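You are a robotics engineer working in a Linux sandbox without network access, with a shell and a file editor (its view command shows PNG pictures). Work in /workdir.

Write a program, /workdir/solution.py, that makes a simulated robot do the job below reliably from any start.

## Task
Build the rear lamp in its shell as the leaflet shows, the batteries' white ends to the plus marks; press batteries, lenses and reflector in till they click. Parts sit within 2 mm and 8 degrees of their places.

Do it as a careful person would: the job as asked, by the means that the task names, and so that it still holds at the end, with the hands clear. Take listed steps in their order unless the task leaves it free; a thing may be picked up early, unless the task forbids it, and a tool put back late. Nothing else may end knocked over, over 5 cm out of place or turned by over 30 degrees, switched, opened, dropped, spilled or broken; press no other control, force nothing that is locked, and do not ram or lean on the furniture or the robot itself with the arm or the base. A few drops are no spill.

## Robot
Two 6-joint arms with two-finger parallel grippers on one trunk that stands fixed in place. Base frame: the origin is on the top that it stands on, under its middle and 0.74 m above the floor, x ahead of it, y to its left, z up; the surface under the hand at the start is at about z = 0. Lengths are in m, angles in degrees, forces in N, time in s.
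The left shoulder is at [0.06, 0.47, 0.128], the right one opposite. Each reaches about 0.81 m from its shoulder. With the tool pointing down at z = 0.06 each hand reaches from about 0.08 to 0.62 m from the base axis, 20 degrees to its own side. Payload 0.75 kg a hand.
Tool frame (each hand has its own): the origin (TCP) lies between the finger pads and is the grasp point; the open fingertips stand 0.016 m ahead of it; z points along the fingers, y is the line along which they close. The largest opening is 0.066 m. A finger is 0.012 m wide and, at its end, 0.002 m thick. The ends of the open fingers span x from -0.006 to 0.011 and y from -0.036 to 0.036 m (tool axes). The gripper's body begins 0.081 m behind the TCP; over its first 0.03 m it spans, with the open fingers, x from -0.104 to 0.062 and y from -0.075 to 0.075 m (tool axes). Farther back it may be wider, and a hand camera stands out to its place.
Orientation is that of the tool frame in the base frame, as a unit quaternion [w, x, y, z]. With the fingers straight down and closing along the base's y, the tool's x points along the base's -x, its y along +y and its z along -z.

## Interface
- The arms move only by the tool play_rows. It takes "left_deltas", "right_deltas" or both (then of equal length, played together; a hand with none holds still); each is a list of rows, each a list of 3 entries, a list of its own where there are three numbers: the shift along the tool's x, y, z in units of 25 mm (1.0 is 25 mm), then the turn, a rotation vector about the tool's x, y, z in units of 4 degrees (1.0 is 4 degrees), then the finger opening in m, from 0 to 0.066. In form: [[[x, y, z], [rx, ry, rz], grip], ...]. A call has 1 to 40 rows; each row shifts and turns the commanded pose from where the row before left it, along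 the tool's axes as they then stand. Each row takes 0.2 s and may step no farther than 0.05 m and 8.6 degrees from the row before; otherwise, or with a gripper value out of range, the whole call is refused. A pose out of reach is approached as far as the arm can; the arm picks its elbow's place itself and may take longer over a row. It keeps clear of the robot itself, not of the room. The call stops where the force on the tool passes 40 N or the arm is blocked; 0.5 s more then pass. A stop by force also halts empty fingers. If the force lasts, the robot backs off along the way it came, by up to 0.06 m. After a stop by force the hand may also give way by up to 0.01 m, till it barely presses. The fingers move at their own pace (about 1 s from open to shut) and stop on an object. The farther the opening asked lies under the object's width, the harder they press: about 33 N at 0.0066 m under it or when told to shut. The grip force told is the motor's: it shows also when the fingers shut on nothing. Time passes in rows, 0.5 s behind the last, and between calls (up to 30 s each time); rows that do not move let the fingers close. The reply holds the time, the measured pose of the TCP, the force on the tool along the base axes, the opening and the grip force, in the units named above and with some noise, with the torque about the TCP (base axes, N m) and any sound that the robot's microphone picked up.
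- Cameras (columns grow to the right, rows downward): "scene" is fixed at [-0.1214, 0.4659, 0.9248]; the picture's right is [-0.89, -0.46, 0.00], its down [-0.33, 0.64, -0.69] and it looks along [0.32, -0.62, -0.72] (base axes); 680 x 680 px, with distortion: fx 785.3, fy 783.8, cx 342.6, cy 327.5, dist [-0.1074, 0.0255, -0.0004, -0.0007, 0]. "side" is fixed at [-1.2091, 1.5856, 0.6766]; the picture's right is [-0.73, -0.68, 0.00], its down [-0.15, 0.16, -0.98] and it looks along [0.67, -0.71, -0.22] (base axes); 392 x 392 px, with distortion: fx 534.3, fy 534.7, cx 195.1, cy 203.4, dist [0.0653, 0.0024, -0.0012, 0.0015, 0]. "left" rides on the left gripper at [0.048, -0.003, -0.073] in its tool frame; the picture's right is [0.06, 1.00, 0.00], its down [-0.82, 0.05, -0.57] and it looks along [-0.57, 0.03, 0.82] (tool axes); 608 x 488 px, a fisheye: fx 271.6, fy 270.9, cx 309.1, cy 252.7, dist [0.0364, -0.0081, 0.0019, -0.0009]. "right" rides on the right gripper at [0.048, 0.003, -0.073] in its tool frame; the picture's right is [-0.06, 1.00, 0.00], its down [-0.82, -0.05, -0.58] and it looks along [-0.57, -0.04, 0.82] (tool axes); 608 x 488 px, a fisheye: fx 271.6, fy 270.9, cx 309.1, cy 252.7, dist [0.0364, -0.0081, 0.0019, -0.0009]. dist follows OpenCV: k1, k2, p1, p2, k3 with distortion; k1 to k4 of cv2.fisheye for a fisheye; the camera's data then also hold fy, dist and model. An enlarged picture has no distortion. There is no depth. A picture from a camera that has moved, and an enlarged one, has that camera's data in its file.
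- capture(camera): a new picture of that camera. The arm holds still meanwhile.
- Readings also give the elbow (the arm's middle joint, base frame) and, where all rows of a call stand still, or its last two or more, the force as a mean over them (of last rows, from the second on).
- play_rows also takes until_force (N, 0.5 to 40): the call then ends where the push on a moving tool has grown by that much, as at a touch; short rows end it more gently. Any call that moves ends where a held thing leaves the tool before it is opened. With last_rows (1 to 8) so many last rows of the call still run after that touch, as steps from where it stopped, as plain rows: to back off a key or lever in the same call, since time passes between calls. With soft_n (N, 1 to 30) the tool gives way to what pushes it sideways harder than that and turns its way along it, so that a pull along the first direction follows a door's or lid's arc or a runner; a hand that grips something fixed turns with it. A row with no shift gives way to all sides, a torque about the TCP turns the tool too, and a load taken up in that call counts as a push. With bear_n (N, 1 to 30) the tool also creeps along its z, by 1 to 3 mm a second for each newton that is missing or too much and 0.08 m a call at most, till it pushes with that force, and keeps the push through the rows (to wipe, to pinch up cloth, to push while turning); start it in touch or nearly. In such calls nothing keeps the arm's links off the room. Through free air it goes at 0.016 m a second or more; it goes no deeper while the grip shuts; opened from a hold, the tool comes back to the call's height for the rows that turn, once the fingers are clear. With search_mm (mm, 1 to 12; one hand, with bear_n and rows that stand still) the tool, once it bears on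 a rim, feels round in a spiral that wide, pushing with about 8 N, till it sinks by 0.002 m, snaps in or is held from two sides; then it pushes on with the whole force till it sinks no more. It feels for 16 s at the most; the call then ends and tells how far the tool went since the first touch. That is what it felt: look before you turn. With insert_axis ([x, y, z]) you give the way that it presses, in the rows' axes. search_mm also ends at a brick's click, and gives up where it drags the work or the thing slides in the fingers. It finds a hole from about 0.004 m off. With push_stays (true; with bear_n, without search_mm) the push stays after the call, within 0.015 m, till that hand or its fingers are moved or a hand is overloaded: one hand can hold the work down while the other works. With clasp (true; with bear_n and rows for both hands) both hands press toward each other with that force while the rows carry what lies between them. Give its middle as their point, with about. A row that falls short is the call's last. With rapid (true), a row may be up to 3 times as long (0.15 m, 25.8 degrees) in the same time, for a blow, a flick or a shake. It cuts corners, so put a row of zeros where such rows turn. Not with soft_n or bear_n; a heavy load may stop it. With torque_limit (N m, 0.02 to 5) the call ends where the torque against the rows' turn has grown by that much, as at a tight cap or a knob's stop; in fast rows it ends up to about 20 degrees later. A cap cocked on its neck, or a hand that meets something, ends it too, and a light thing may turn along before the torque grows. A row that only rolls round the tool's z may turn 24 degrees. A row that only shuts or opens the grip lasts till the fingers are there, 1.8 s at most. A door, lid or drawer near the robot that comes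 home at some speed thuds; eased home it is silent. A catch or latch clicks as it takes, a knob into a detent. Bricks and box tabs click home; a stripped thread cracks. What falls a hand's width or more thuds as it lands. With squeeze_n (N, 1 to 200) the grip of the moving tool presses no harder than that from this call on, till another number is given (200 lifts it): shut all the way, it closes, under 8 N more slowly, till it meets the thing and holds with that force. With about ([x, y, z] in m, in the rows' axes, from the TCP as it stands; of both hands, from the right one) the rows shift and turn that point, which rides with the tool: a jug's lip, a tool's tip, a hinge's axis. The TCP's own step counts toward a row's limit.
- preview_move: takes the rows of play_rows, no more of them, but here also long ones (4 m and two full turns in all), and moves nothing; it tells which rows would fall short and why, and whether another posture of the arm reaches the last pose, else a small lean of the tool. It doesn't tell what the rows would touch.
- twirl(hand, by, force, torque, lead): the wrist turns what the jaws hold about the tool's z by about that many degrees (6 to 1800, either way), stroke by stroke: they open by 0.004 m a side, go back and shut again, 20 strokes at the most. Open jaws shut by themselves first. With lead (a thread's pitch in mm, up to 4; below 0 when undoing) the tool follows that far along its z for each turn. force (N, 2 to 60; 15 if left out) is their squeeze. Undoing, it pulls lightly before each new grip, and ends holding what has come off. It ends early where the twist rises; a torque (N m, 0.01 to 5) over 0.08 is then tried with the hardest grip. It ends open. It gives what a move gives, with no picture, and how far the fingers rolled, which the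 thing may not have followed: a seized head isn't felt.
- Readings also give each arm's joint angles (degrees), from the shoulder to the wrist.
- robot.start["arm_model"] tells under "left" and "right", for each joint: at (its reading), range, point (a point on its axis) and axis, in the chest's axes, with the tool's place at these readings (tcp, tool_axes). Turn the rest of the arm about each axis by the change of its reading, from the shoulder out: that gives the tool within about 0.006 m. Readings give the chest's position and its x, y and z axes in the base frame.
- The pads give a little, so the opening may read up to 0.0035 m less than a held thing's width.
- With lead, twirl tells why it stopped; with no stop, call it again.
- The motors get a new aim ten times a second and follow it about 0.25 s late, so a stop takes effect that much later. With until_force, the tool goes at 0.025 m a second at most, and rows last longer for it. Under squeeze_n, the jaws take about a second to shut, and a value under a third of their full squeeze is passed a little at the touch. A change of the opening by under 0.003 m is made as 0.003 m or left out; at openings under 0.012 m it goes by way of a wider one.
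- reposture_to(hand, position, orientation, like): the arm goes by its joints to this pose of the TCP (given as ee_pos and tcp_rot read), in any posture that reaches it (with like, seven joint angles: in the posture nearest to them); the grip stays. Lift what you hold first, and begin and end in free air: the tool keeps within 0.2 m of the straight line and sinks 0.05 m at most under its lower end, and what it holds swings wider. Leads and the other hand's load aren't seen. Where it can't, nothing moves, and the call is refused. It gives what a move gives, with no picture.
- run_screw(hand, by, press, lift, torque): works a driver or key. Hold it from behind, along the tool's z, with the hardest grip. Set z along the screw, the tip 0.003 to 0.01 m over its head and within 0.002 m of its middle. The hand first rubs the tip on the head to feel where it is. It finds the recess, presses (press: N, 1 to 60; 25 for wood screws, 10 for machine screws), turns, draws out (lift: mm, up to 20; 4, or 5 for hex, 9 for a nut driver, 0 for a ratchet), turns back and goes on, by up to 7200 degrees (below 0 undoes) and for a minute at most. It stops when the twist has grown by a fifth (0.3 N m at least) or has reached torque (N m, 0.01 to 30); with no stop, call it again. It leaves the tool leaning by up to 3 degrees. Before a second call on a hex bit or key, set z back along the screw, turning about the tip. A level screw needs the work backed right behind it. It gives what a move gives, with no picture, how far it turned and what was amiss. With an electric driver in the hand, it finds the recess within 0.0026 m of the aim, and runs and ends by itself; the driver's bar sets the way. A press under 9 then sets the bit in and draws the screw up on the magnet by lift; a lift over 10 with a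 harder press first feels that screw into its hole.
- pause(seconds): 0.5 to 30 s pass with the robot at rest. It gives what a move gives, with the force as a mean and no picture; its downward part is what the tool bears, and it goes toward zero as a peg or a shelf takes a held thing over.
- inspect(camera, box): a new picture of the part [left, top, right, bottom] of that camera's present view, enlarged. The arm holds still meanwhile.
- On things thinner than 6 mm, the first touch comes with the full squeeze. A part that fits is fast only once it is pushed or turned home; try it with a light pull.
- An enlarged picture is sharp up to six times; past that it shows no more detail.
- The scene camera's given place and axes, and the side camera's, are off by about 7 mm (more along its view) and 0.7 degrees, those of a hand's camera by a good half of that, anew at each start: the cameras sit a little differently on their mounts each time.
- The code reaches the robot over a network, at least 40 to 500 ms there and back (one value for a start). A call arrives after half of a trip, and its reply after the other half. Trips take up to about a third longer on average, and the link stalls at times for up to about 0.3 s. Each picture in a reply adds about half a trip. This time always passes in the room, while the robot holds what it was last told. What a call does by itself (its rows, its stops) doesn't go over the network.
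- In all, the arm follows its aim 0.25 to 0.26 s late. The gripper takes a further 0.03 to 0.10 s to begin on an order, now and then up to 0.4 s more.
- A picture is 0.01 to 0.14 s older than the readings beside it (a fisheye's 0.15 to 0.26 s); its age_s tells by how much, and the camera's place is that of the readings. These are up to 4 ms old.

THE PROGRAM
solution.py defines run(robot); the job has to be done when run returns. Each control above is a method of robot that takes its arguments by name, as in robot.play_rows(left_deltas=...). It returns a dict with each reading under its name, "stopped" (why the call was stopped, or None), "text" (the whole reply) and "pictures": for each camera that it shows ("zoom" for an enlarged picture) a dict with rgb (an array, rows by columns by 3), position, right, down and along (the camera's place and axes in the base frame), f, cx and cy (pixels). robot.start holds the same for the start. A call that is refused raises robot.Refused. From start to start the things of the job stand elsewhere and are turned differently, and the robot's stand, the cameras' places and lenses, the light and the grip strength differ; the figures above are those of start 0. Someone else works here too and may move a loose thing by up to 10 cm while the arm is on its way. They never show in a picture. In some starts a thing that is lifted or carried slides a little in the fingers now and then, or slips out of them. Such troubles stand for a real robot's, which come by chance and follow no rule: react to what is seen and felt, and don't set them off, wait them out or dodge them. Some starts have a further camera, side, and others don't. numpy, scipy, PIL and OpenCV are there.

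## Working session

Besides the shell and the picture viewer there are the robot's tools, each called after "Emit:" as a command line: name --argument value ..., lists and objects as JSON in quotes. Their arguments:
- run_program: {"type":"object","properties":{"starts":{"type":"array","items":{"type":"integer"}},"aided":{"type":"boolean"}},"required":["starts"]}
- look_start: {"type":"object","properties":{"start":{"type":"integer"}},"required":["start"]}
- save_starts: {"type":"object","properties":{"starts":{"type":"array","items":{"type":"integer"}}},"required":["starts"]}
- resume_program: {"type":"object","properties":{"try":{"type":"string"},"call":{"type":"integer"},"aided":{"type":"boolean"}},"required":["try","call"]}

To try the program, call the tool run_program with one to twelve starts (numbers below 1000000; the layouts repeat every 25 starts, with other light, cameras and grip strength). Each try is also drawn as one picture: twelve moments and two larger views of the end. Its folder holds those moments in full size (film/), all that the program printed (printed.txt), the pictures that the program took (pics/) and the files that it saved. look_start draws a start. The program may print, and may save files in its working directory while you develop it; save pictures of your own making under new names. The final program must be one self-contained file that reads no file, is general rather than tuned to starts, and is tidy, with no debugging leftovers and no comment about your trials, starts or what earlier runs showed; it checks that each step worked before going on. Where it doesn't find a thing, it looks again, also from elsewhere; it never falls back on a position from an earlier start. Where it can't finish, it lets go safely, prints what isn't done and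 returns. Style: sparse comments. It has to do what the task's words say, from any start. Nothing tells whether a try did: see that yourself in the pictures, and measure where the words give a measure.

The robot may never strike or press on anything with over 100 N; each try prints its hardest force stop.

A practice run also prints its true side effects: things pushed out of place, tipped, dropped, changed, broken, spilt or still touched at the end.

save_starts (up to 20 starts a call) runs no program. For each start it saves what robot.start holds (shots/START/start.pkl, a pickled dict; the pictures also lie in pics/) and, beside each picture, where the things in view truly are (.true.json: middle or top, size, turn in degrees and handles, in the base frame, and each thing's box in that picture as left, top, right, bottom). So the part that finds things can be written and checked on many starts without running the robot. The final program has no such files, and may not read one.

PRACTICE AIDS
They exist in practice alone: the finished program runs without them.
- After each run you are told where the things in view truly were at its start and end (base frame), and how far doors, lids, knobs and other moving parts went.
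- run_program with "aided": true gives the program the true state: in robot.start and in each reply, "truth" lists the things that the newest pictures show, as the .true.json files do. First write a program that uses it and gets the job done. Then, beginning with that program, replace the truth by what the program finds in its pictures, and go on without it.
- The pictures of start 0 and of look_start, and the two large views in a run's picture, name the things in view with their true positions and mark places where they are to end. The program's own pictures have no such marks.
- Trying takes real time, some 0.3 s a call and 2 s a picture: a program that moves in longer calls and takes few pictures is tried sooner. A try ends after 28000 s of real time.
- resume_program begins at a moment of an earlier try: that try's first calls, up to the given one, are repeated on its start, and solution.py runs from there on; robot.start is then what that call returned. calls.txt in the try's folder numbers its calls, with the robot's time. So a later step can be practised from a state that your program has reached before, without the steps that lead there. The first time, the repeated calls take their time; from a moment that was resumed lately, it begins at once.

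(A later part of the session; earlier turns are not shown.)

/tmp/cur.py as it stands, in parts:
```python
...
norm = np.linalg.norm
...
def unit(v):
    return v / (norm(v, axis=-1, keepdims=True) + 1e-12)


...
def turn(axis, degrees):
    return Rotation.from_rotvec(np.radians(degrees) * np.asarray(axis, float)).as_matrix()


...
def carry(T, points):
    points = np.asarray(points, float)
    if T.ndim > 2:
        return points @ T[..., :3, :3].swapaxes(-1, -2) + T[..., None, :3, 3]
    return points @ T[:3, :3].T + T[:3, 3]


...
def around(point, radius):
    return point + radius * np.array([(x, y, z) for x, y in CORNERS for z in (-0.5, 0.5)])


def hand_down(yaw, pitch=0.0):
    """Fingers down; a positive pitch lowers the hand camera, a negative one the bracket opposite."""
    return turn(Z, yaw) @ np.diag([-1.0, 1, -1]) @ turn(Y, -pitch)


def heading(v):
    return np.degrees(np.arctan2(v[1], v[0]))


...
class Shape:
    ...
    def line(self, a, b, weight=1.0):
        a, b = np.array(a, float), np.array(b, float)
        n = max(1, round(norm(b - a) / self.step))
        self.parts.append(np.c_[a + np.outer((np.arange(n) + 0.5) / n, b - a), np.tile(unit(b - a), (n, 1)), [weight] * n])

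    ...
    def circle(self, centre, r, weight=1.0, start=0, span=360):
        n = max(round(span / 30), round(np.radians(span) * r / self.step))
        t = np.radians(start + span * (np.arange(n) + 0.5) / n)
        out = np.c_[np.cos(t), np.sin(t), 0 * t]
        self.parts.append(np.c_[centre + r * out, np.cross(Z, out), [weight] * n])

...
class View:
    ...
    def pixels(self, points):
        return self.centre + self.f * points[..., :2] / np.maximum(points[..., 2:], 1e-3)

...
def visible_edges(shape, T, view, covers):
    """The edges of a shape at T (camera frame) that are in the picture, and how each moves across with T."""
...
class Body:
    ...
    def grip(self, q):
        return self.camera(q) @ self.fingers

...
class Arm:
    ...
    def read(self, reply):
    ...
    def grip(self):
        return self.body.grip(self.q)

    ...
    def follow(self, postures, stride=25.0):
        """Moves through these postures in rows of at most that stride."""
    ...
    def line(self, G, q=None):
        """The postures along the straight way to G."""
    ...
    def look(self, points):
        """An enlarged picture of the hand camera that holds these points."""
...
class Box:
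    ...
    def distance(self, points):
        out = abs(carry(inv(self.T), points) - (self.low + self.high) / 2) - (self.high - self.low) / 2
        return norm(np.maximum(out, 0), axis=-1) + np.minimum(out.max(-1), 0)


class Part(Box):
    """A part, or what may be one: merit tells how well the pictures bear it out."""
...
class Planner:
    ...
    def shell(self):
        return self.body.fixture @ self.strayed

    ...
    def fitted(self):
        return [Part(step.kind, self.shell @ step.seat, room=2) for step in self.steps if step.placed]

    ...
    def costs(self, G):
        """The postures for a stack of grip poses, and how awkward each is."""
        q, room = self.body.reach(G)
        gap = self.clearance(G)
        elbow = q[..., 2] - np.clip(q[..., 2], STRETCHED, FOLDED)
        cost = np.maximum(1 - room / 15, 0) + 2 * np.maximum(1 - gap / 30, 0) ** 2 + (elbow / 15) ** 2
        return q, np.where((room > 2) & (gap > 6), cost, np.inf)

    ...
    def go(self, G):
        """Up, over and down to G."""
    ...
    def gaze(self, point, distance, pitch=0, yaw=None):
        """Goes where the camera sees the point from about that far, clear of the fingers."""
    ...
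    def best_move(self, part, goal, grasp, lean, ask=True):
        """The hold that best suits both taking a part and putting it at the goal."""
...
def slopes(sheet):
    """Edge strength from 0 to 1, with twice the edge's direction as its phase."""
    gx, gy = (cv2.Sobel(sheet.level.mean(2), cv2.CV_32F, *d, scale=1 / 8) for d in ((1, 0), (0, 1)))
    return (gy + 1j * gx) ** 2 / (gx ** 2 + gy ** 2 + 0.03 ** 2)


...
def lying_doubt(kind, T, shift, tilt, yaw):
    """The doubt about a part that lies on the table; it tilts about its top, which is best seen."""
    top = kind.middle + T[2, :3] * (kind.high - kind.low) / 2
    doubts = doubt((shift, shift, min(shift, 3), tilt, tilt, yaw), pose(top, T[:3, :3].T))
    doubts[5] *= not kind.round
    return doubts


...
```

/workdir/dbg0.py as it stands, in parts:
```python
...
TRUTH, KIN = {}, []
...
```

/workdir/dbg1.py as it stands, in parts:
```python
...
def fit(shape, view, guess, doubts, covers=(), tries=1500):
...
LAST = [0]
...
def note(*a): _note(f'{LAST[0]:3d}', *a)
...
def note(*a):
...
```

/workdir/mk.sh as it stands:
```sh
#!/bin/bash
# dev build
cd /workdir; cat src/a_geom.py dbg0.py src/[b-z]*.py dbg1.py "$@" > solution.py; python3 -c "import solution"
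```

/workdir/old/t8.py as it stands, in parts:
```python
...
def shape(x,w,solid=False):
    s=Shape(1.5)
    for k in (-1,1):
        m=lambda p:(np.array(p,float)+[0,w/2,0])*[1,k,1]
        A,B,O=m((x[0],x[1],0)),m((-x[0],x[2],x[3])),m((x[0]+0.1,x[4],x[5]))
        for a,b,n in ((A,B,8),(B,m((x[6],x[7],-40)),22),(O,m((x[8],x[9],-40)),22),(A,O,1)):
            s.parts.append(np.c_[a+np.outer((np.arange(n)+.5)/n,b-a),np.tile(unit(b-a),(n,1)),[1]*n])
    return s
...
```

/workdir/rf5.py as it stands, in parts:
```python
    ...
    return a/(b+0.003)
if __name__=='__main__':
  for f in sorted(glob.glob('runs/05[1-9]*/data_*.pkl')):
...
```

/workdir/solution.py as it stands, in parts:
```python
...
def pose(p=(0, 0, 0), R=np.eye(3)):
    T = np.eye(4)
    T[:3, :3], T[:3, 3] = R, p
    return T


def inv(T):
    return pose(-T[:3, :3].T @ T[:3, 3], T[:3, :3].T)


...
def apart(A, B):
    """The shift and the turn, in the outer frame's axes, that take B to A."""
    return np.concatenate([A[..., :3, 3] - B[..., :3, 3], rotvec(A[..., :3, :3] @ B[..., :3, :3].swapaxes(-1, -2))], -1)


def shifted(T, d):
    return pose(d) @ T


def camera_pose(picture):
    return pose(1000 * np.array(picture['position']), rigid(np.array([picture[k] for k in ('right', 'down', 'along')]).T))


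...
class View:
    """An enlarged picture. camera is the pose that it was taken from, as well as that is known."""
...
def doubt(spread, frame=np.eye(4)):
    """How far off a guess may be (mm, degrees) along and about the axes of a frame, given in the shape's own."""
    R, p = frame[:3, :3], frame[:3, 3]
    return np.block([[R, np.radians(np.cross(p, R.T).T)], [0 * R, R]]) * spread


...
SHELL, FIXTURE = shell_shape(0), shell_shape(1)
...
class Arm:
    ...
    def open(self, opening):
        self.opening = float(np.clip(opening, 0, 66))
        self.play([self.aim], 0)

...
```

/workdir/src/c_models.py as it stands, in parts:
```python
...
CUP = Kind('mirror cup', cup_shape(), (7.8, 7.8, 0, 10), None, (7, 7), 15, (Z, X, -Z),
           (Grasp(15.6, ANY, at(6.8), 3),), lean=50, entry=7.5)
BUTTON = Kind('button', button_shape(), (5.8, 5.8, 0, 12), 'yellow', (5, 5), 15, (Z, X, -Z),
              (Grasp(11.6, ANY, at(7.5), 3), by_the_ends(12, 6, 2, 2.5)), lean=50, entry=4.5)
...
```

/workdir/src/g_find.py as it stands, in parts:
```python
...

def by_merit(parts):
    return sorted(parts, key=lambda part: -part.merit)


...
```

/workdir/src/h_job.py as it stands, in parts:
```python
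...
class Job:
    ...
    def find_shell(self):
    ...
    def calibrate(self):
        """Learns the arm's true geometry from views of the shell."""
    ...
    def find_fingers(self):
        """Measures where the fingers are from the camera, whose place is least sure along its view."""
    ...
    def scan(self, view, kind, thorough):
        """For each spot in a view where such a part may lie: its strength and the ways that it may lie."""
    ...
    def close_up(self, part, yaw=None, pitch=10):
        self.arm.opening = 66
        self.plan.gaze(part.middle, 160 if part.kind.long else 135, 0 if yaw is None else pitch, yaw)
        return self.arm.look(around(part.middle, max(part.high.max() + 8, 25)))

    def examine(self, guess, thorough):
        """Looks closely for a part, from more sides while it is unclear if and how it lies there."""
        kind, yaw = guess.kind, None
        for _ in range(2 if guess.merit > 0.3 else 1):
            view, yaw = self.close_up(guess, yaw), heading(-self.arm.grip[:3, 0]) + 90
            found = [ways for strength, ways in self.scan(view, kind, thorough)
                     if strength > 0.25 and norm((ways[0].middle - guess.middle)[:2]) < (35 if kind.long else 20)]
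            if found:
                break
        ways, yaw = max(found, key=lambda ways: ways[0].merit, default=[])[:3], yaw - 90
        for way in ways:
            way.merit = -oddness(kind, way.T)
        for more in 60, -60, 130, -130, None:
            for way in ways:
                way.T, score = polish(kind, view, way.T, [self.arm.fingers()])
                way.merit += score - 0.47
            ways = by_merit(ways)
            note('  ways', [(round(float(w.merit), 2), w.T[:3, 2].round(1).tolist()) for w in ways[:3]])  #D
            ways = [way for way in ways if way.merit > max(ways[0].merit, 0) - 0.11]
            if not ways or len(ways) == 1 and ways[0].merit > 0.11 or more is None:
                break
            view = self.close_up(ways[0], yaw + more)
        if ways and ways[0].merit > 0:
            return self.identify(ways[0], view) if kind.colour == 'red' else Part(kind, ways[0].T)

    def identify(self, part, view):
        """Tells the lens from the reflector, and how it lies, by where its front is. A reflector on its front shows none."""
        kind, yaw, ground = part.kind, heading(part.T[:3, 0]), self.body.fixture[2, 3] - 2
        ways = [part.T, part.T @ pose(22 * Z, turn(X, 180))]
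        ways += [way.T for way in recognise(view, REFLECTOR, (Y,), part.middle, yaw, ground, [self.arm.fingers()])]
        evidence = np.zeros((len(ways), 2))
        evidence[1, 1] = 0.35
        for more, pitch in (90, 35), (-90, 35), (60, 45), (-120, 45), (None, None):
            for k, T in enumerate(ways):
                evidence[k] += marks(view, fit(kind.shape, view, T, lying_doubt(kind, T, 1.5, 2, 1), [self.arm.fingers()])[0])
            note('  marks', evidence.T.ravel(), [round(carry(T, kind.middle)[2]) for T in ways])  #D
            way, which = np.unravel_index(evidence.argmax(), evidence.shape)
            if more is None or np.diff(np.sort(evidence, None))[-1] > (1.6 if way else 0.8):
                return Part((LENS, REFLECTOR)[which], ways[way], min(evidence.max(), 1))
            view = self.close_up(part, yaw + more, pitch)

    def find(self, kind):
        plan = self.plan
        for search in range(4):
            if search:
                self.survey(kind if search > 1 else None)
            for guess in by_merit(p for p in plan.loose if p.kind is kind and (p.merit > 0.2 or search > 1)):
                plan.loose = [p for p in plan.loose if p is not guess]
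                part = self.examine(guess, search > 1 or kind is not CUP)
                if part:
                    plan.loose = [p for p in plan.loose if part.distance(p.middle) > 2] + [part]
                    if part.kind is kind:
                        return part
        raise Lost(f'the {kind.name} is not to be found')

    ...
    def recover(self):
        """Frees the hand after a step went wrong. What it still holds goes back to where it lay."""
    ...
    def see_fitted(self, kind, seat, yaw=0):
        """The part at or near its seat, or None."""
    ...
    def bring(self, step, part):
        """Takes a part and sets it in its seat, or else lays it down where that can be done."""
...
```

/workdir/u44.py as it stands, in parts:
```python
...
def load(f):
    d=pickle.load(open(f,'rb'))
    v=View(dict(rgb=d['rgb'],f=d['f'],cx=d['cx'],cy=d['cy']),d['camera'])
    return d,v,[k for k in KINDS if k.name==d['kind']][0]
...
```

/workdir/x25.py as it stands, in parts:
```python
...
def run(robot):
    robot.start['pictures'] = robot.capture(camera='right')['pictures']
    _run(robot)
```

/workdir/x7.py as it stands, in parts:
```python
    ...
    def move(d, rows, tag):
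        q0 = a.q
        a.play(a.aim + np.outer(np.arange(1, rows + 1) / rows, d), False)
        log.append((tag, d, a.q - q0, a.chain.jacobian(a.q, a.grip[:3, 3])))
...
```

```bash
cd /workdir && cat dbg0.py dbg1.py; ./mk.sh; cp solution.py devsol.py; cp old/final6.py solution.py
cat > e1.py <<'E'
import json,glob,os,time,pickle
from devsol import *
d='runs/086_start279'
fs=sorted(glob.glob(d+'/pics/*_zoom.png'),key=lambda f:int(os.path.basename(f).split('_')[0]))
calls=[int(l.split()[0]) for l in open(d+'/calls.txt') if l.split()[3]=='inspect']
m=dict(zip(calls,fs))
def pic(c):
    p=json.load(open(m[c][:-3]+'json')); p['rgb']=cv2.imread(m[c])[...,::-1].copy(); return p
S=pose((331,-210,4))
views=[]
for a in 482,485,488:
    p=pic(a); v=View(p,camera_pose(p))
    best=max((fit(FIXTURE,v,shifted(S,np.array(s)),doubt((7,7,7,2.8,2.8,2.8)),(),8000) for s in ((0,0,0),(8,0,0),(-8,0,0),(0,8,0),(0,-8,0))),key=lambda f:f[1])
    T,s=fit(FIXTURE,v,best[0],doubt((1,1,1,1,1,1)))
    print(s,apart(T,S))
    views.append((pic(a+1),S@inv(T)@v.camera))
pickle.dump(views,open('v/cup279.pkl','wb'))
E
python3 e1.py
```

```text
import os, time
TRUTH, KIN = {}, []
np.set_printoptions(precision=2, suppress=True, linewidth=200)
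def note(*a):
    with open('log.txt', 'a') as f:
        f.write(' '.join(f'{x:.2f}' if isinstance(x, float) else str(x) for x in a) + '\n')

_fit, _n = fit, [0]
def fit(shape, view, guess, doubts, covers=(), tries=1500):
    T, score = _fit(shape, view, guess, doubts, covers, tries)
    if not hasattr(view, 'no'):
        _n[0] += 1; view.no = _n[0]; view.fits = []
    view.fits.append((score, shape, T, covers))
    im = (255 * (view.rgb[..., ::-1] / 255.) ** 0.75).astype(np.uint8)
    k = 608 / len(im); im = cv2.resize(im, (608, 608), interpolation=cv2.INTER_CUBIC)
    best = {}
    for f in view.fits:
        if f[0] >= best.get(id(f[1]), (0,))[0]: best[id(f[1])] = f
    for j, (sc, sh, TT, cov) in enumerate(sorted(best.values(), key=lambda f: -f[0])[:2]):
        uv = visible_edges(sh, inv(view.camera) @ TT, view, [(c, inv(view.camera) @ w, g) for c, w, g in cov])[0]
        for p in uv: cv2.circle(im, tuple(np.rint(((p + 0.5) * k - 0.5) * 16).astype(int)), 14, [(0, 255, 255), (255, 0, 255)][j], -1, cv2.LINE_AA, 4)
        cv2.putText(im, f'{view.no} {sc:.2f}', (5, 40 + 22 * j), 0, 0.7, (0, 0, 255), 2)
    cv2.imwrite(f'o{view.no:03d}.jpg', im)
    note(f'      [{view.no}]', end := '') if False else None
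    LAST[0] = view.no
    return T, score
LAST = [0]
_note = note
def note(*a): _note(f'{LAST[0]:3d}', *a)
def finish(job):
    np.save('kin.npy', KIN)
    note('END', job.arm.reply['time_s'])
    if job.body.fixture is not None:
        with suppress(Trouble): job.plan.gaze(job.body.fixture[:3, 3], 200, 15, 0); job.see_shell()
_see_held = Job.see_held
def see_held(self, covers=()):
    look = self.arm.look
    def spy(points):
        v = look(points)
        if self.part.kind.long:
            import pickle
            pickle.dump(dict(rgb=v.rgb, f=v.f, cx=v.centre[0], cy=v.centre[1], camera=v.camera, grip=self.arm.grip, held=self.held, kind=self.part.kind.name, width=self.arm.width, shell=self.shell if covers else None), open(f'held{_n[0] + 1:03d}.pkl', 'wb'))
        return v
    self.arm.look = spy
    try: _see_held(self, covers)
    finally: del self.arm.look
Job.see_held = see_held
_note2 = note
def note(*a):
    _note2(*a)
    if a[0] in ('  fitted', '  engaged', 'TROUBLE', '  shell') and TRUTH.get('now') and NAME[0]:
        th = TRUTH['now']; S = [t for t in th if t['name'] == 'lamp shell']
        if S:
            near = [(t['name'].split()[-1][:4], (1000 * (np.array(t['centre']) - S[0]['centre'])).round().astype(int).tolist(), round(t.get('tilt', 0))) for t in th if t['name'].split()[-1] in ('board', 'cup', 'button', 'battery', 'lens', 'reflector')]
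            bad = [n for n in near if abs(n[1][0]) < 40 and abs(n[1][1]) < 75 and n[1][2] < 22 and n[0] in ('boar', 'cup', 'butt') and (n[2] > 5 or abs(n[1][0] - 14) > 1)]
            if bad != NAME[1]: _note2('      ODD', bad)
            NAME[1] = bad
NAME = [1, []]
0.7056398417733436 [ 6.47 -5.68 -6.54  0.65  2.34 -2.91]
0.7134068033005051 [-0.79 11.59 -2.72  1.43  2.97 -2.19]
0.6649006792335158 [ -5.93 -15.4   -4.85   0.69   1.94  -2.56]
```

```bash
cd /workdir && cat > e2.py <<'E'
import pickle,time,sys
import devsol
from devsol import *
fit=devsol._fit
def edge_map(view, scale):
    gx, gy = view.slopes
    square = ((gx + 1j * gy) ** 2).sum(2)
    square /= abs(square) + 0.03 ** 2
    return [cv2.GaussianBlur(cv2.resize(part.astype(np.float32), None, fx=scale, fy=scale, interpolation=cv2.INTER_AREA), (0, 0), BL) for part in (square.real, square.imag)]
BL=1.0
def trace(kind, views, middle):
    places = middle + np.mgrid[-18:19, -18:19, -4:9].reshape(3, -1).T
    axes = [turn(Z, yaw) @ turn(Y, tilt) for tilt in range(0, 181, 15) for yaw in np.linspace(0, 360, 1 + round(23 * np.sin(np.radians(tilt))), False)]
    Ts = [pose(middle, R) @ pose(-kind.middle) for R in axes]
    votes = np.zeros((len(views), len(Ts), len(places)))
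    for view, vote in zip(views, votes):
        back = inv(view.camera)
        scale = 2 * carry(back, middle)[2] / view.f
        maps = edge_map(view, scale)
        at = ((view.pixels(carry(back, places)) + 0.5) * scale - 0.5).astype(np.float32)
        for T, v in zip(Ts, vote):
            uv, normal, weight, _ = visible_edges(kind.shape, back @ T, view, ())
            stencil = np.zeros((61, 61), complex)
            u, w = np.rint((uv - view.pixels(carry(back, middle))) * scale + 30).astype(int).T
            np.add.at(stencil, (w, u), weight * (normal @ (1, 1j)) ** 2 / weight.sum())
            response = sum(cv2.filter2D(m, -1, s, borderType=cv2.BORDER_CONSTANT) for m, s in zip(maps, (stencil.real, stencil.imag)))
            v[:] = cv2.remap(response, at[None], None, cv2.INTER_LINEAR)[0]
    total = votes.mean(0)
    found = []
    for k in np.argsort(-total.max(1))[:12]:
        T = shifted(Ts[k], places[total[k].argmax()] - middle)
        for view in views * 2:
            T = fit(kind.shape, view, T, lying_doubt(kind, T, 0.6, 4, 0), (), 300)[0]
        sc = [fit(kind.shape, view, T, lying_doubt(kind, T, 0.4, 1, 0), (), 120)[1] for view in views]
        found.append((np.mean(sc), np.array(sc), total[k].max(), T))
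    return found
if __name__=='__main__':
    S=pose((331,-210,4))
    views=[View(p,c) for p,c in pickle.load(open('v/cup279.pkl','rb'))]
    t=time.time()
    for m,sc,tot,T in trace(CUP,views,carry(S,(13.75,22,14.2))):
        print(round(m,2),sc,round(tot,3),carry(inv(S)@T,CUP.middle),T[:3,2])
    print(time.time()-t)
E
python3 e2.py
```

```text
0.4 [0.17 0.62 0.42] 0.442 [-3.48 22.3  15.62] [-1.   -0.   -0.01]
0.32 [0.33 0.32 0.32] 0.384 [-4.74 20.54 14.41] [ 0.98 -0.    0.21]
0.4 [0.3  0.51 0.39] 0.373 [-2.31 30.21  9.8 ] [ 0.99 -0.02  0.16]
0.52 [0.22 0.55 0.78] 0.329 [-3.44 19.69 10.37] [1. 0. 0.]
0.28 [0.21 0.26 0.36] 0.309 [-2.26 30.95  9.89] [-0.99 -0.11 -0.1 ]
0.24 [0.15 0.25 0.32] 0.303 [-3.28 30.25  9.96] [-0.99  0.12  0.01]
0.21 [0.15 0.21 0.28] 0.29 [-3.18 28.32 18.49] [-0.97  0.26 -0.03]
0.24 [0.23 0.32 0.19] 0.286 [-3.56 36.84 10.18] [ 0.93 -0.22  0.3 ]
0.24 [0.31 0.19 0.23] 0.282 [-2.67 38.82 11.04] [0.89 0.18 0.43]
0.25 [0.23 0.33 0.18] 0.271 [-5.35 17.42 14.03] [ 0.95 -0.15  0.28]
0.19 [0.14 0.24 0.18] 0.268 [-2.72 18.1  16.59] [-0.96 -0.26  0.08]
0.22 [0.12 0.37 0.16] 0.259 [11.26 38.46 14.02] [0.   0.93 0.36]
3.1050713062286377
```

```bash
cd /workdir && cat > e3.py <<'E'
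from e2 import *
S=pose((331,-210,4))
views=[View(p,c) for p,c in pickle.load(open('v/cup279.pkl','rb'))]
kind=CUP
best=None
for tilt in 50,60,70,80,90:
    T=pose(carry(S,(20,29,17)),turn(Y,tilt))@pose(-kind.middle)
    for view in views*3: T=fit(kind.shape, view, T, lying_doubt(kind, T, 0.7, 4, 0), (), 600)[0]
    sc=[fit(kind.shape, view, T, lying_doubt(kind, T, 0.4, 1, 0), (), 120)[1] for view in views]
    print(np.array(sc),carry(inv(S)@T,CUP.middle),T[:3,2])
    if best is None or sum(sc)>best[0]: best=sum(sc),T
ims=[]
for v in views:
    im=cv2.resize(v.rgb[...,::-1],(560,560),interpolation=cv2.INTER_CUBIC);k=560/len(v.rgb)
    for p in visible_edges(kind.shape,inv(v.camera)@best[1],v,())[0]: cv2.circle(im,tuple(np.rint(((p+.5)*k-.5)*16).astype(int)),20,(255,0,255),-1,cv2.LINE_AA,4)
    ims.append(im); print(v.rgb.shape,v.f)
cv2.imwrite('v/a.png',np.hstack(ims))
E
python3 e3.py
```

```text
[0.06 0.14 0.18] [19.44 29.   17.93] [0.78 0.02 0.62]
[0.17 0.49 0.76] [22.3  29.07 17.94] [0.98 0.   0.19]
[0.2  0.53 0.77] [22.52 30.8  16.78] [0.98 0.   0.19]
[0.2  0.52 0.78] [22.61 30.89 16.33] [0.98 0.   0.19]
[0.5  0.6  0.53] [20.67 30.52 15.63] [ 1.    0.   -0.01]
(321, 321, 3) 851.1251644736842
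(320, 320, 3) 850.5789473684209
(322, 322, 3) 850.6519736842105
```

View /workdir/v/a.png

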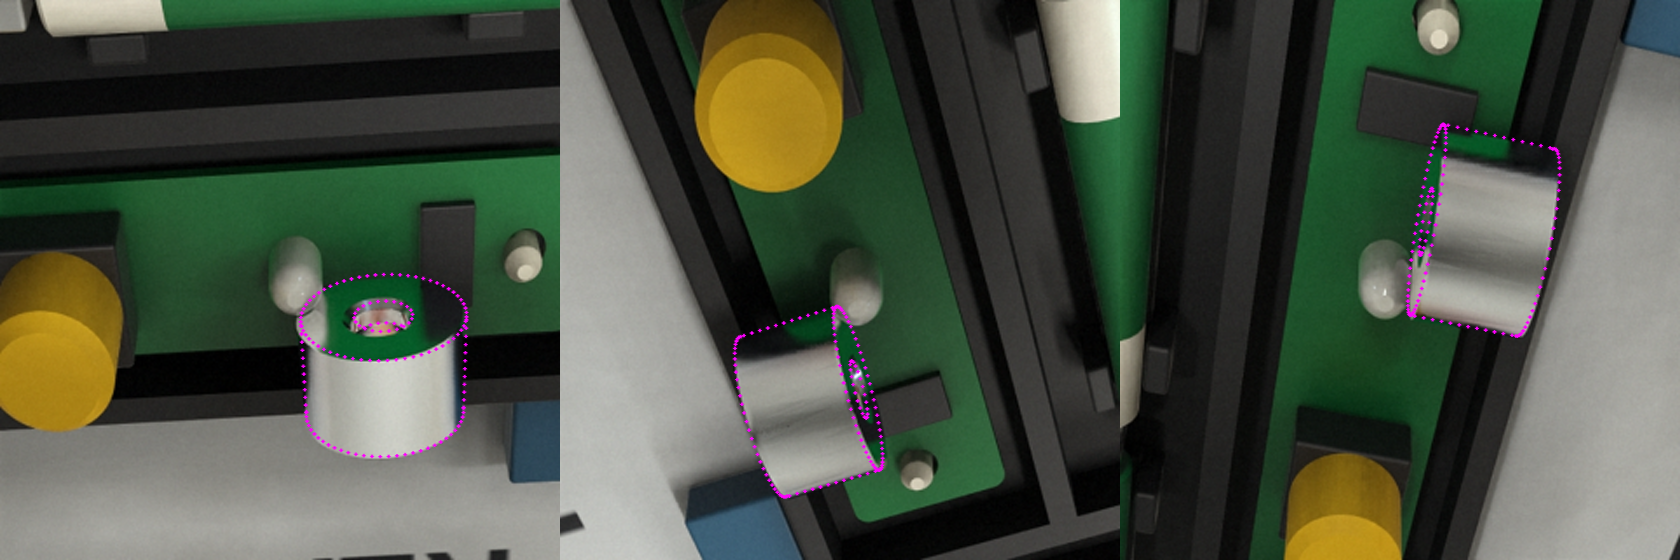

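```bash
cd /workdir && cat > e2.py <<'E'
import pickle,time,sys
import devsol
from devsol import *
fit=devsol._fit
def nearby_edges(view, scale):
    """For each of eight directions, how plain an edge that runs across it is near each point of the shrunk picture."""
    maps = []
    for c, s in (turn(Z, a)[:2, 0] for a in np.arange(8) * 22.5):
        across, along = (norm(a * view.slopes[0] + b * view.slopes[1], axis=2) for a, b in ((c, s), (-s, c)))
        clean = np.maximum(across - 1.5 * along - 0.004, 0)
        clean = cv2.resize(clean, None, fx=scale, fy=scale, interpolation=cv2.INTER_AREA)
        maps.append(cv2.GaussianBlur(cv2.dilate(clean / (clean + K), np.ones((3, 3))), (0, 0), 0.8))
    return np.array(maps)
K=0.015
def trace(kind, views, middle, N=12):
    places = middle + np.mgrid[-18:19, -18:19, -4:9].reshape(3, -1).T
    Ts = [pose(middle, turn(Z, yaw) @ turn(Y, tilt)) @ pose(-kind.middle) for tilt in range(0, 181, 15)
          for yaw in np.linspace(0, 360, 1 + round(23 * np.sin(np.radians(tilt))), False)]
    votes = np.ones((len(Ts), len(places)))
    for view in views:
        back = inv(view.camera)
        scale = 2 * carry(back, middle)[2] / view.f
        maps = nearby_edges(view, scale)
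        windows = np.lib.stride_tricks.sliding_window_view(np.pad(maps, ((0,), (30,), (30,))), maps.shape[1:], (1, 2))
        at = ((view.pixels(carry(back, places)) + 0.5) * scale - 0.5).astype(np.float32)
        for T, vote in zip(Ts, votes):
            uv, normal, weight, _ = visible_edges(kind.shape, back @ T, view, ())
            u, v = np.rint((uv - view.pixels(carry(back, middle))) * scale + 30).astype(int).T
            way = np.rint(heading(normal.T) / 22.5).astype(int) % 8
            weight /= np.bincount(way, weight)[way] ** P
            vote *= cv2.remap(np.tensordot(weight / weight.sum(), windows[way, v, u], 1), at[None], None, cv2.INTER_LINEAR)[0]
    found = []
    for k in np.argsort(-votes.max(1))[:N]:
        T = shifted(Ts[k], places[votes[k].argmax()] - middle)
        for view in views * 2:
            T = fit(kind.shape, view, T, lying_doubt(kind, T, 0.5, 3, 0), (), 300)[0]
        sc = [fit(kind.shape, view, T, lying_doubt(kind, T, 0.5, 1, 0), (), 240)[1] for view in views]
        found.append((np.mean(sc), np.array(sc), votes[k].max()**(1/len(views)), T))
    return found
P=0.7
if __name__=='__main__':
    S=pose((331,-210,4))
    views=[View(p,c) for p,c in pickle.load(open('v/cup279.pkl','rb'))]
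    for P in 0.5,0.8:
        t=time.time()
        for m,sc,tot,T in trace(CUP,views,carry(S,(13.75,22,14.2))):
            print(round(m,2),sc,round(tot,3),carry(inv(S)@T,CUP.middle),T[:3,2])
        print(time.time()-t)
E
python3 e2.py
```

```text
0.46 [0.32 0.56 0.49] 0.827 [20.61 30.62 15.76] [-1.   -0.    0.01]
0.55 [0.51 0.6  0.53] 0.813 [20.65 30.57 15.76] [ 1.    0.   -0.01]
0.56 [0.41 0.47 0.78] 0.738 [23.02 29.95 14.31] [0.98 0.01 0.19]
0.58 [0.53 0.64 0.58] 0.708 [20.7  30.44 15.47] [ 1.    0.01 -0.01]
0.31 [0.23 0.4  0.29] 0.697 [22.44 30.15 15.96] [-0.95  0.12 -0.29]
0.34 [0.23 0.32 0.48] 0.682 [21.16 30.82 15.82] [-0.96 -0.12 -0.24]
0.27 [0.25 0.29 0.27] 0.656 [21.6  29.62 15.3 ] [ 0.97 -0.26  0.04]
0.33 [0.27 0.37 0.35] 0.651 [18.73 13.8  14.81] [ 0.92 -0.01  0.38]
0.21 [0.18 0.22 0.23] 0.638 [20.98 30.14 15.23] [-0.96  0.25 -0.1 ]
0.24 [0.16 0.27 0.3 ] 0.637 [20.79 33.07 13.1 ] [ 0.96  0.26 -0.09]
0.23 [0.18 0.29 0.21] 0.633 [18.78 16.98 14.43] [ 0.91 -0.27  0.3 ]
0.27 [0.27 0.25 0.3 ] 0.632 [18.9  31.19 17.12] [ 0.91  0.01 -0.42]
2.291807174682617
0.46 [0.32 0.56 0.49] 0.791 [20.61 30.62 15.76] [-1.   -0.    0.01]
0.55 [0.51 0.6  0.53] 0.779 [20.65 30.57 15.76] [ 1.    0.   -0.01]
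0.58 [0.53 0.64 0.58] 0.701 [20.7  30.44 15.47] [ 1.    0.01 -0.01]
0.31 [0.23 0.4  0.29] 0.669 [22.44 30.15 15.96] [-0.95  0.12 -0.29]
0.57 [0.4  0.53 0.78] 0.668 [22.81 30.21 15.33] [0.98 0.01 0.19]
0.34 [0.23 0.32 0.48] 0.651 [21.18 30.8  15.67] [-0.96 -0.13 -0.24]
0.27 [0.27 0.25 0.3 ] 0.623 [18.9  31.19 17.12] [ 0.91  0.01 -0.42]
0.26 [0.22 0.28 0.27] 0.618 [21.35 29.94 17.15] [ 0.96 -0.26  0.08]
0.24 [0.2  0.3  0.23] 0.615 [20.68 30.19 16.62] [-0.94  0.25 -0.21]
0.28 [0.26 0.32 0.27] 0.614 [20.63 30.97 15.4 ] [ 0.95  0.27 -0.13]
0.25 [0.23 0.21 0.3 ] 0.614 [18.96 31.48 16.85] [ 0.91 -0.24 -0.34]
0.23 [0.24 0.19 0.28] 0.605 [18.45 30.71 18.46] [ 0.86 -0.25 -0.44]
2.2180986404418945
```

```bash
cd /workdir && python3 - <<'E'
p='src/g_find.py'
s=open(p).read()
s=s.replace('''def by_merit(parts):''','''def nearby_edges(view, scale):
    """For each of eight directions, how plain an edge across it is near each point of the shrunk picture."""
    maps = []
    for c, s in (turn(Z, 22.5 * k)[:2, 0] for k in range(8)):
        across, along = (norm(a * view.slopes[0] + b * view.slopes[1], axis=2) for a, b in ((c, s), (-s, c)))
        clean = cv2.resize(np.maximum(across - 1.5 * along - 0.004, 0), None, fx=scale, fy=scale, interpolation=cv2.INTER_AREA)
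        maps.append(cv2.GaussianBlur(cv2.dilate(clean / (clean + 0.015), np.ones((3, 3))), (0, 0), 0.8))
    return np.array(maps)


def triangulate(kind, views, places):
    """A small round part as all these views bear it out best, at any of the places and with its axis any way."""
    middle = places.mean(0)
    Ts = [pose(middle, turn(Z, yaw) @ turn(Y, tilt)) @ pose(-kind.middle) for tilt in range(0, 181, 15)
          for yaw in np.linspace(0, 360, 1 + round(23 * np.sin(np.radians(tilt))), False)]
    votes, found = np.ones((len(Ts), len(places)), np.float32), []
    for view in views:
        back = inv(view.camera)
        scale = 2 * carry(back, middle)[2] / view.f
        maps = nearby_edges(view, scale)
        windows = np.lib.stride_tricks.sliding_window_view(np.pad(maps, ((0,), (40,), (40,))), maps.shape[1:], (1, 2))
        where = tuple(((view.pixels(carry(back, places)) + 0.5) * scale - 0.5).T[::-1])
        for T, vote in zip(Ts, votes):
            uv, normal, weight, _ = visible_edges(kind.shape, back @ T, view, ())
            u, v = np.rint((uv - view.pixels(carry(back, middle))) * scale + 40).astype(int).T
            way = np.rint(heading(normal.T) / 22.5).astype(int) % 8
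            weight /= np.sqrt(np.bincount(way, weight)[way])
            vote *= ndimage.map_coordinates(np.tensordot(unit(weight ** 0.5) ** 2, windows[way, v, u], 1), where, order=1)
    for k in np.argsort(-votes.max(1))[:10]:
        T = shifted(Ts[k], places[votes[k].argmax()] - middle)
        for view in 2 * views:
            T, _ = fit(kind.shape, view, T, lying_doubt(kind, T, 0.5, 3, 0), tries=300)
        scores = [fit(kind.shape, view, T, lying_doubt(kind, T, 0.5, 1, 0), tries=240)[1] for view in views]
        found.append(Part(kind, T, (np.mean(scores) + votes[k].max() ** (1 / len(views))) / 2))
        found[-1].info = np.r_[scores, votes[k].max() ** (1 / len(views))]  #D
    for p in by_merit(found)[:3]: note('    tri', p.merit, p.info, p.middle, p.T[:3, 2])  #D
    return by_merit(found)[0]


def by_merit(parts):''')
s=s.replace("np.tensordot(unit(weight ** 0.5) ** 2, windows[way, v, u], 1), where, order=1)","np.tensordot(weight / weight.sum(), windows[way, v, u], 1), where, order=1)")
open(p,'w').write(s)

p='src/h_job.py'
s=open(p).read()
s=s.replace("def examine(self, guess, thorough):","def examine(self, guess):")
s=s.replace("in self.scan(view, kind, thorough)\n                     if strength","in self.scan(view, kind, kind is not CUP)\n                     if strength")
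s=s.replace('''    def identify(self, part, view):''','''    def hunt(self, guess):
        """Looks for a fallen cup from three sides, as its mirror shows too few edges for one picture."""
        middle = np.r_[guess.middle[:2], self.plan.shell[2, 3] + 12]
        guess, yaw = Part(CUP, pose(middle - CUP.middle)), heading(-self.arm.grip[:3, 0])
        views = [self.close_up(guess, yaw + more, 20) for more in (0, 110, -110)]
        places = middle + np.mgrid[-20:21, -20:21, -10:11].reshape(3, -1).T
        for part in self.plan.fitted[1:]:
            places = places[part.distance(places) > 3]
        import pickle; pickle.dump(([(dict(rgb=v.rgb, f=v.f, cx=v.centre[0], cy=v.centre[1]), v.camera) for v in views], places, TRUTH.get('now'), self.plan.shell), open(f'hunt{LAST[0]:03d}.pkl', 'wb'))  #D
        part = triangulate(CUP, views, places)
        return Part(CUP, part.T) if part.merit > 0.58 else None

    def identify(self, part, view):''')
s=s.replace('''            for guess in by_merit(p for p in plan.loose if p.kind is kind and (p.merit > 0.2 or search > 1)):
                plan.loose = [p for p in plan.loose if p is not guess]
                part = self.examine(guess, search > 1 or kind is not CUP)
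''','''            if search > 1 and kind is CUP:
                plan.loose += [Part(CUP, plan.shell @ pose(place), 0.29) for place in product((20, -20), (-40, 0, 40), (7,))]
            for guess in by_merit(p for p in plan.loose if p.kind is kind and (p.merit > 0.2 or search > 1)):
                plan.loose = [p for p in plan.loose if p is not guess]
                part = self.examine(guess)
                if not part and kind is CUP and (search > 1 or guess.merit >= 1):
                    part = self.hunt(guess)
''')
s=s.replace('''                if part:
                    self.bring(step, part)
            except Fast:''','''                if part:
                    self.bring(step, part)
                elif kind in (CUP, BUTTON):
                    self.plan.loose.append(Part(kind, self.plan.shell @ seat))
            except Fast:''')
open(p,'w').write(s)
E
cat > x27.py <<'E'


_build, _run = Job.build, run
def build(self):
    self.find_shell(); self.calibrate(); self.find_fingers()
    for step in self.steps[:6]: step.placed = True
    for step in self.steps[4:6]: step.sure = True
    self.find_shell = self.calibrate = self.find_fingers = lambda: None
    _build(self)
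Job.build = build
_take = Job.take
def take(self, part, move, gap):
    note('TAKE', part.kind.name, part.kind.grasps.index(move.grasp) if move.grasp in part.kind.grasps else -1, 'cost', move.cost, 'at', carry(inv(self.plan.shell), part.middle), 'axis', part.T[:3, 2], 'grip', (inv(self.plan.shell) @ part.T @ move.hold)[:3, 1:].T.ravel())
    _take(self, part, move, gap)
Job.take = take
def run(robot):
    robot.start['pictures'] = robot.capture(camera='right')['pictures']
    _run(robot)
E
./mk.sh x27.py
```

```text
(no output)
```

Emit:
resume_program --try "086_start279" --call 476

```text
start 279: the program ran to its end; ended at 1487 s after 409 calls; force stops 0; side effects: none; picture: runs/091_start279/film.png
truly, at the start (base frame, m): circuit board middle [0.232, -0.092, 0.018], turned 78.0 degrees; mirror cup middle [0.128, -0.049, 0.005], turned -144.0 degrees; mirror cup middle [0.136, -0.097, 0.005], turned 41.0 degrees; lamp button middle [0.414, -0.373, 0.01], turned -170.0 degrees; battery middle [0.22, -0.287, 0.009], turned -99.0 degrees; side lens middle [0.428, -0.178, 0.007], turned -60.0 degrees; battery middle [0.262, -0.355, 0.014], turned -90.0 degrees; side lens middle [0.419, -0.319, 0.007], turned 28.0 degrees; lamp lens middle [0.393, -0.033, 0.015], turned 40.0 degrees; reflector middle [0.345, -0.376, 0.015], turned 58.0 degrees; lamp shell middle [0.33, -0.21, 0.012], turned -90.0 degrees; new jockey wheel middle [0.238, 0.355, 0.015], turned -90.0 degrees; cage plate middle [0.44, 0.222, 0.014], turned -90.0 degrees; new jockey wheel middle [0.238, 0.27, 0.015], turned -90.0 degrees; leaflet middle [0.629, 0.25, 0.133], turned -90.0 degrees; leaflet middle [0.607, -0.235, 0.133], turned -86.0 degrees
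truly, at the end (base frame, m): circuit board middle [0.344, -0.209, 0.018], turned -90.0 degrees; lamp button middle [0.344, -0.209, 0.027], turned 29.0 degrees; battery middle [0.317, -0.234, 0.016], turned -90.0 degrees; side lens middle [0.331, -0.148, 0.018], turned 90.0 degrees; battery middle [0.317, -0.185, 0.016], turned -90.0 degrees; side lens middle [0.331, -0.271, 0.018], turned -90.0 degrees; lamp lens middle [0.344, -0.209, 0.018], turned 90.0 degrees; reflector middle [0.317, -0.209, 0.018], turned 90.0 degrees; lamp shell middle [0.331, -0.209, 0.012], turned -90.0 degrees; leaflet middle [0.607, -0.235, 0.133], turned -86.0 degrees; scrap tray middle [0.295, 0.082, 0.011], turned -90.0 degrees; worn jockey wheel middle [0.47, 0.053, 0.003], turned -90.0 degrees; new jockey wheel middle [0.238, 0.355, 0.015], turned -90.0 degrees; cage plate middle [0.44, 0.222, 0.014], turned -90.0 degrees; new jockey wheel middle [0.238, 0.27, 0.015], turned -90.0 degrees; leaflet middle [0.629, 0.25, 0.133], turned -90.0 degrees
The rear lamp is built.
```

```bash
cd /workdir && grep -v "SLID\|saw\|held\|  shell\|preview" runs/091_start279/log.txt | cut -c1-170 | awk '/low/{if(!l)print; l=1; next}{l=0; print}' | head -70; grep -A24 "lamp lens \[.*cost" runs/091_start279/log.txt | head -1; awk '/lamp lens \[.*cost/{on=1} /reflector \[.*cost/{on=0} on&&/low/{printf "%s:%s ", $3, ($4=="["?$5:$4)}' runs/091_start279/log.txt
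```

```text
  0 spot 1.0946032 [ 323.75 -215.39   10.  ] -2
  1   first 0.75 [ 0.46 -0.68 -8.55  0.49  1.67  0.38]
  1 facing [70.52 54.28]
 10 fingers 0.91 [-11.03  -1.99   8.74  -0.19   0.09   0.05]
 18   fitted 0.67 [-0.46  0.27 -0.21  0.49 -0.18  0.22] circuit board
 18   fitted 0.67 [-0.44  0.29 -0.21  0.48 -0.32  0.21] circuit board
 20   fitted 0.84 [ 0.03  0.21  0.11  0.19  0.59 -0.  ] mirror cup
 20   fitted 0.83 [ 0.09  0.21  0.02  0.2   0.48 -0.  ] mirror cup
 22   fitted 0.19 [-0.99 -0.17  0.12 -2.31  3.59  0.01] mirror cup
 22   fitted 0.14 [-7.36  1.88 -0.11 -5.49 -0.97 -0.04] mirror cup
 24   fitted 0.20 [-0.02 -0.77 -0.1  -3.14  0.28 -0.03] mirror cup
 24   fitted 0.16 [ -5.15  -2.17  -0.46 -17.54  -0.7    0.88] mirror cup
 26   fitted 0.16 [ 0.54  0.01  0.19  0.84 -1.81 -0.  ] mirror cup
 26   fitted 0.15 [-4.06 -4.66  2.15  6.94 15.75  0.08] mirror cup
 26 TROUBLE mirror cup did not seat
 28   ways []
 31     tri 0.67 [0.49 0.57 0.63 0.78] [ 358.81 -183.84   20.52] [ 1.   -0.   -0.03]
 31     tri 0.65 [0.36 0.55 0.66 0.79] [ 358.79 -183.81   20.53] [-1.    0.    0.03]
 31     tri 0.60 [0.49 0.56 0.6  0.64] [ 359.03 -183.99   20.26] [ 1. -0. -0.]
 31 mirror cup [ 358.81 -183.84   20.52] cost 8.27 tilt 52.00
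 31   restage 0.00 7.41
 31 TAKE mirror cup 0 cost 0.00 at [20.55 30.39 16.07] axis [ 1.   -0.   -0.03] grip [ 0.   -1.   -0.   -0.04  0.   -1.   22.24 30.41 13.01]
 32   over 0.53 [ 0.11 -1.    0.03  0.03 -0.5   0.81]
 32   at [ 0.16 -0.73  0.23 -0.01 -0.28  0.09] [0.  0.4 3.3]
 32   width 13.60 33.00 [-0.52  0.64  1.14  0.15 -0.35 -0.17]
 34     low 13.10 [ 0.79 -2.18 -0.51  0.12 -0.15] [-0.3  0.7  3.5]
 35   fitted 0.70 [-0.35 -0.14 -0.3   0.11 -0.47  0.01] circuit board
 35   fitted 0.70 [-0.33 -0.14 -0.32  0.15 -0.76  0.03] circuit board
 37   fitted 0.85 [-0.31  0.19  0.12  0.01  0.47  0.  ] mirror cup
 37   fitted 0.85 [-0.36  0.19  0.19  0.02  0.53  0.  ] mirror cup
 38   ways [(-0.26, [-0.1, -0.4, 0.9])]
 41     tri 0.60 [0.51 0.55 0.48 0.68] [ 249.76 -207.85   11.6 ] [-0.5   0.87  0.  ]
 41     tri 0.55 [0.58 0.35 0.48 0.64] [ 249.81 -207.92   11.59] [ 0.5  -0.87  0.01]
 41     tri 0.46 [0.44 0.29 0.36 0.55] [ 249.71 -208.05   11.44] [ 0.45 -0.89  0.02]
 41 mirror cup [ 249.76 -207.85   11.6 ] cost 4.80 tilt 49.76
 41 TAKE mirror cup 0 cost 4.80 at [-88.37   5.82   7.21] axis [-0.5   0.87  0.  ] grip [  0.86   0.5    0.     0.38  -0.66  -0.65 -88.13   5.4    5.28]
 42   over 0.67 [-0.7   0.55 -0.24 -0.11 -0.06 -0.47]
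 42   at [ 0.31 -0.28 -0.15  0.2  -0.13 -0.08] [0.3 1.1 2.7]
 42   width 13.60 33.40 [ 0.61  0.22  0.25  0.21 -0.01 -0.07]
 45     low 24.38 [ 0.12  1.11 -0.31 -0.33  0.06] [0.6 0.6 2.8]
 48   engaged [0.04 0.09 0.12] [1.01 0.96 0.46]
 48     low 0.43 [0. 0. 0. 0. 0.] [-1.1  1.   3.2]
 49   fitted 0.68 [-0.05  0.23 -0.15  0.32 -0.44 -0.13] circuit board
 49   fitted 0.68 [-0.02  0.21 -0.17  0.45 -0.74 -0.07] circuit board
 51   fitted 0.85 [-0.07  0.42  0.2   0.23  0.26 -0.  ] mirror cup
 51   fitted 0.85 [-0.25  0.42  0.44  0.19  0.56 -0.  ] mirror cup
 53   fitted 0.69 [-0.39  0.09  0.77  0.29  0.35  0.  ] button
 53   fitted 0.69 [-0.6   0.1   1.22  0.27  0.3   0.  ] button
 54   ways [(0.23, [-0.0, 0.0, 1.0])]
 54   marks [2.81 0.   0.   0.   0.   0.35 0.   0.  ] [15, 15, 15, 15]
 54 lamp lens [403.77 -38.25  14.87] cost 0.09 tilt 0.36
 54 TAKE lamp lens 0 cost 0.09 at [ 64.71 176.25  10.85] axis [-0.01  0.    1.  ] grip [ -0.66   0.75  -0.     0.     0.    -1.    64.7  176.24  11.85]
 55   over 0.74 [-0.88  0.18  0.41  0.51  0.9  -0.24]
 55   at [ 0.46  0.54 -0.06  0.27 -0.04 -0.09] [0.4 0.8 3.8]
 55   width 23.10 31.90 [ 0.63  0.56  1.56  0.29 -0.23 -0.04]
 58     low 34.10 [-2.59 -0.85  0.05  0.61 -0.47] [ 6.1  4.9 -0.6]
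 61   engaged [0.22 0.19 0.77] [ 0.45 -0.32  1.75]
 61     low 1.24 [0. 0. 0. 0. 0.] [2.3 2.  7.6]
 61     bear 12 [ 0.11  0.09  0.08  0.14 -0.32 -0.03] [-2.3 -1.6 16.7]
 61    REPLY ['heard: snap'] None
 61     bear 16 [ 0.04 -0.07 -0.52  0.19 -0.44 -0.09] [-1.  -0.5 22. ]
 62   ways [(0.21, [-0.1, 0.0, 1.0])]
 62   marks [0.   0.   0.   0.   2.08 0.35 0.   0.  ] [16, 16, 12, 21]
 62 reflector [ 351.97 -381.91   15.55] cost 0.51 tilt 3.45
 62 TAKE reflector 0 cost 0.51 at [  14.79 -167.69   10.43] axis [-0.05  0.03  1.  ] grip [  -0.85    0.53   -0.06    0.05   -0.03   -1.     14.56 -167.57   14.92]
 63   over 0.59 [-0.79  0.16  0.52  0.36  2.26  0.01]
 63   at [ 0.41 -0.12 -1.59  0.    0.3  -0.11] [0.1 0.  2.4]
 63   at [-0.12 -0.11 -0.17  0.07  0.08 -0.26] [-4.7 -0.8 -0.1]
 63   width 23.10 33.40 [-0.41 -0.07  0.05  0.06  0.01 -0.16]
 66     low 32.70 [ 1.58  0.86  0.21  0.07 -0.03] [-1.3  1.3 -2.6]
 54 lamp lens [403.77 -38.25  14.87] cost 0.09 tilt 0.36
34.10:[-2.59 32.44:[-0.79 33.00:0.92 31.49:0.06 30.97:0.42 26.26:[-1.04 25.73:[-1.11 23.21:[-0.18 22.79:0.18 20.98:[-0.34 19.29:0.22 17.09:[-0.29 17.09:[-0.29 14.87:[-0.3 14.87:[-0.3 12.39:[-0.66 9.49:[-0.73 7.05:[-0.04 5.88:0.57 3.15:[0.33 1.64:0.3 1.24:0.32 1.24:[0. 0.85:0.2 
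```

```bash
cd /workdir && cat > x28.py <<'E'


_build = Job.build
Job.left = property(lambda self: [s for s in self.steps[:6] if not s.sure])
_take = Job.take
def take(self, part, move, gap):
    note('TAKE', part.kind.name, 'cost', move.cost, 'at', carry(inv(self.plan.shell), part.middle), 'axis', part.T[:3, 2], 'grip', (inv(self.plan.shell) @ part.T @ move.hold)[:3, 1:].T.ravel())
    _take(self, part, move, gap)
Job.take = take
PLACES = [(14, 38, 22), (-14, 0, 30), (38, 0, 20), (-80, 0, 18), (-14, 30, 30), (-38, 10, 20), (-60, -140, 20), (-170, 50, 16), (0, 60, 24), (14, 30, 24)]
def build(self):
    _build(self)
    self.find_shell = self.calibrate = self.find_fingers = lambda: None
    survey = self.survey
    arm, plan = self.arm, self.plan
    rng = np.random.default_rng(int(1000 * abs(plan.shell[0, 3])) % 1000)
    for case in rng.permutation(len(PLACES))[:4]:
        step = self.step = self.steps[2]
        part = self.see_fitted(CUP, step.seat)
        step.placed = False
        G = plan.shell @ pose(PLACES[case], hand_down(rng.choice((0, 0, 180, 30, -30)), -48))
        try:
            self.take(part, plan.best_move(part, part.T, CUP.grasps[0], 20), 5.5)
            if np.isinf(plan.costs(G)[1]): G = plan.shell @ pose(PLACES[case], hand_down(0, -48))
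            plan.go(shifted(G, 15 * Z)); arm.follow(arm.line(G), 4)
            self.part = None; arm.open(24); arm.follow(arm.line(shifted(G, 40 * Z)), 6)
        except Trouble as t:
            note('SETUP FAILED', t); self.recover()
        plan.gaze(G[:3, 3], 250, 0); arm.look(around(G[:3, 3], 90))
        where = [((1000 * np.array(t['centre']) - (330, -210, 4)).round().tolist(), t.get('tilt')) for t in TRUTH['now'] if 'cup' in t['name']]
        note('CASE', PLACES[case], where)
        for s in self.steps[:4]: s.sure, s.placed, s.tries = False, True, 10
        step.tries = 6
        self.survey = lambda missing=None: setattr(self, 'survey', survey)
        n = LAST[0]
        try:
            _build(self)
        finally:
            print('CASE', PLACES[case], where, 'views', LAST[0] - n, 'left', len(self.left))
Job.build = build
E
./mk.sh x28.py
```

```text
(no output)
```

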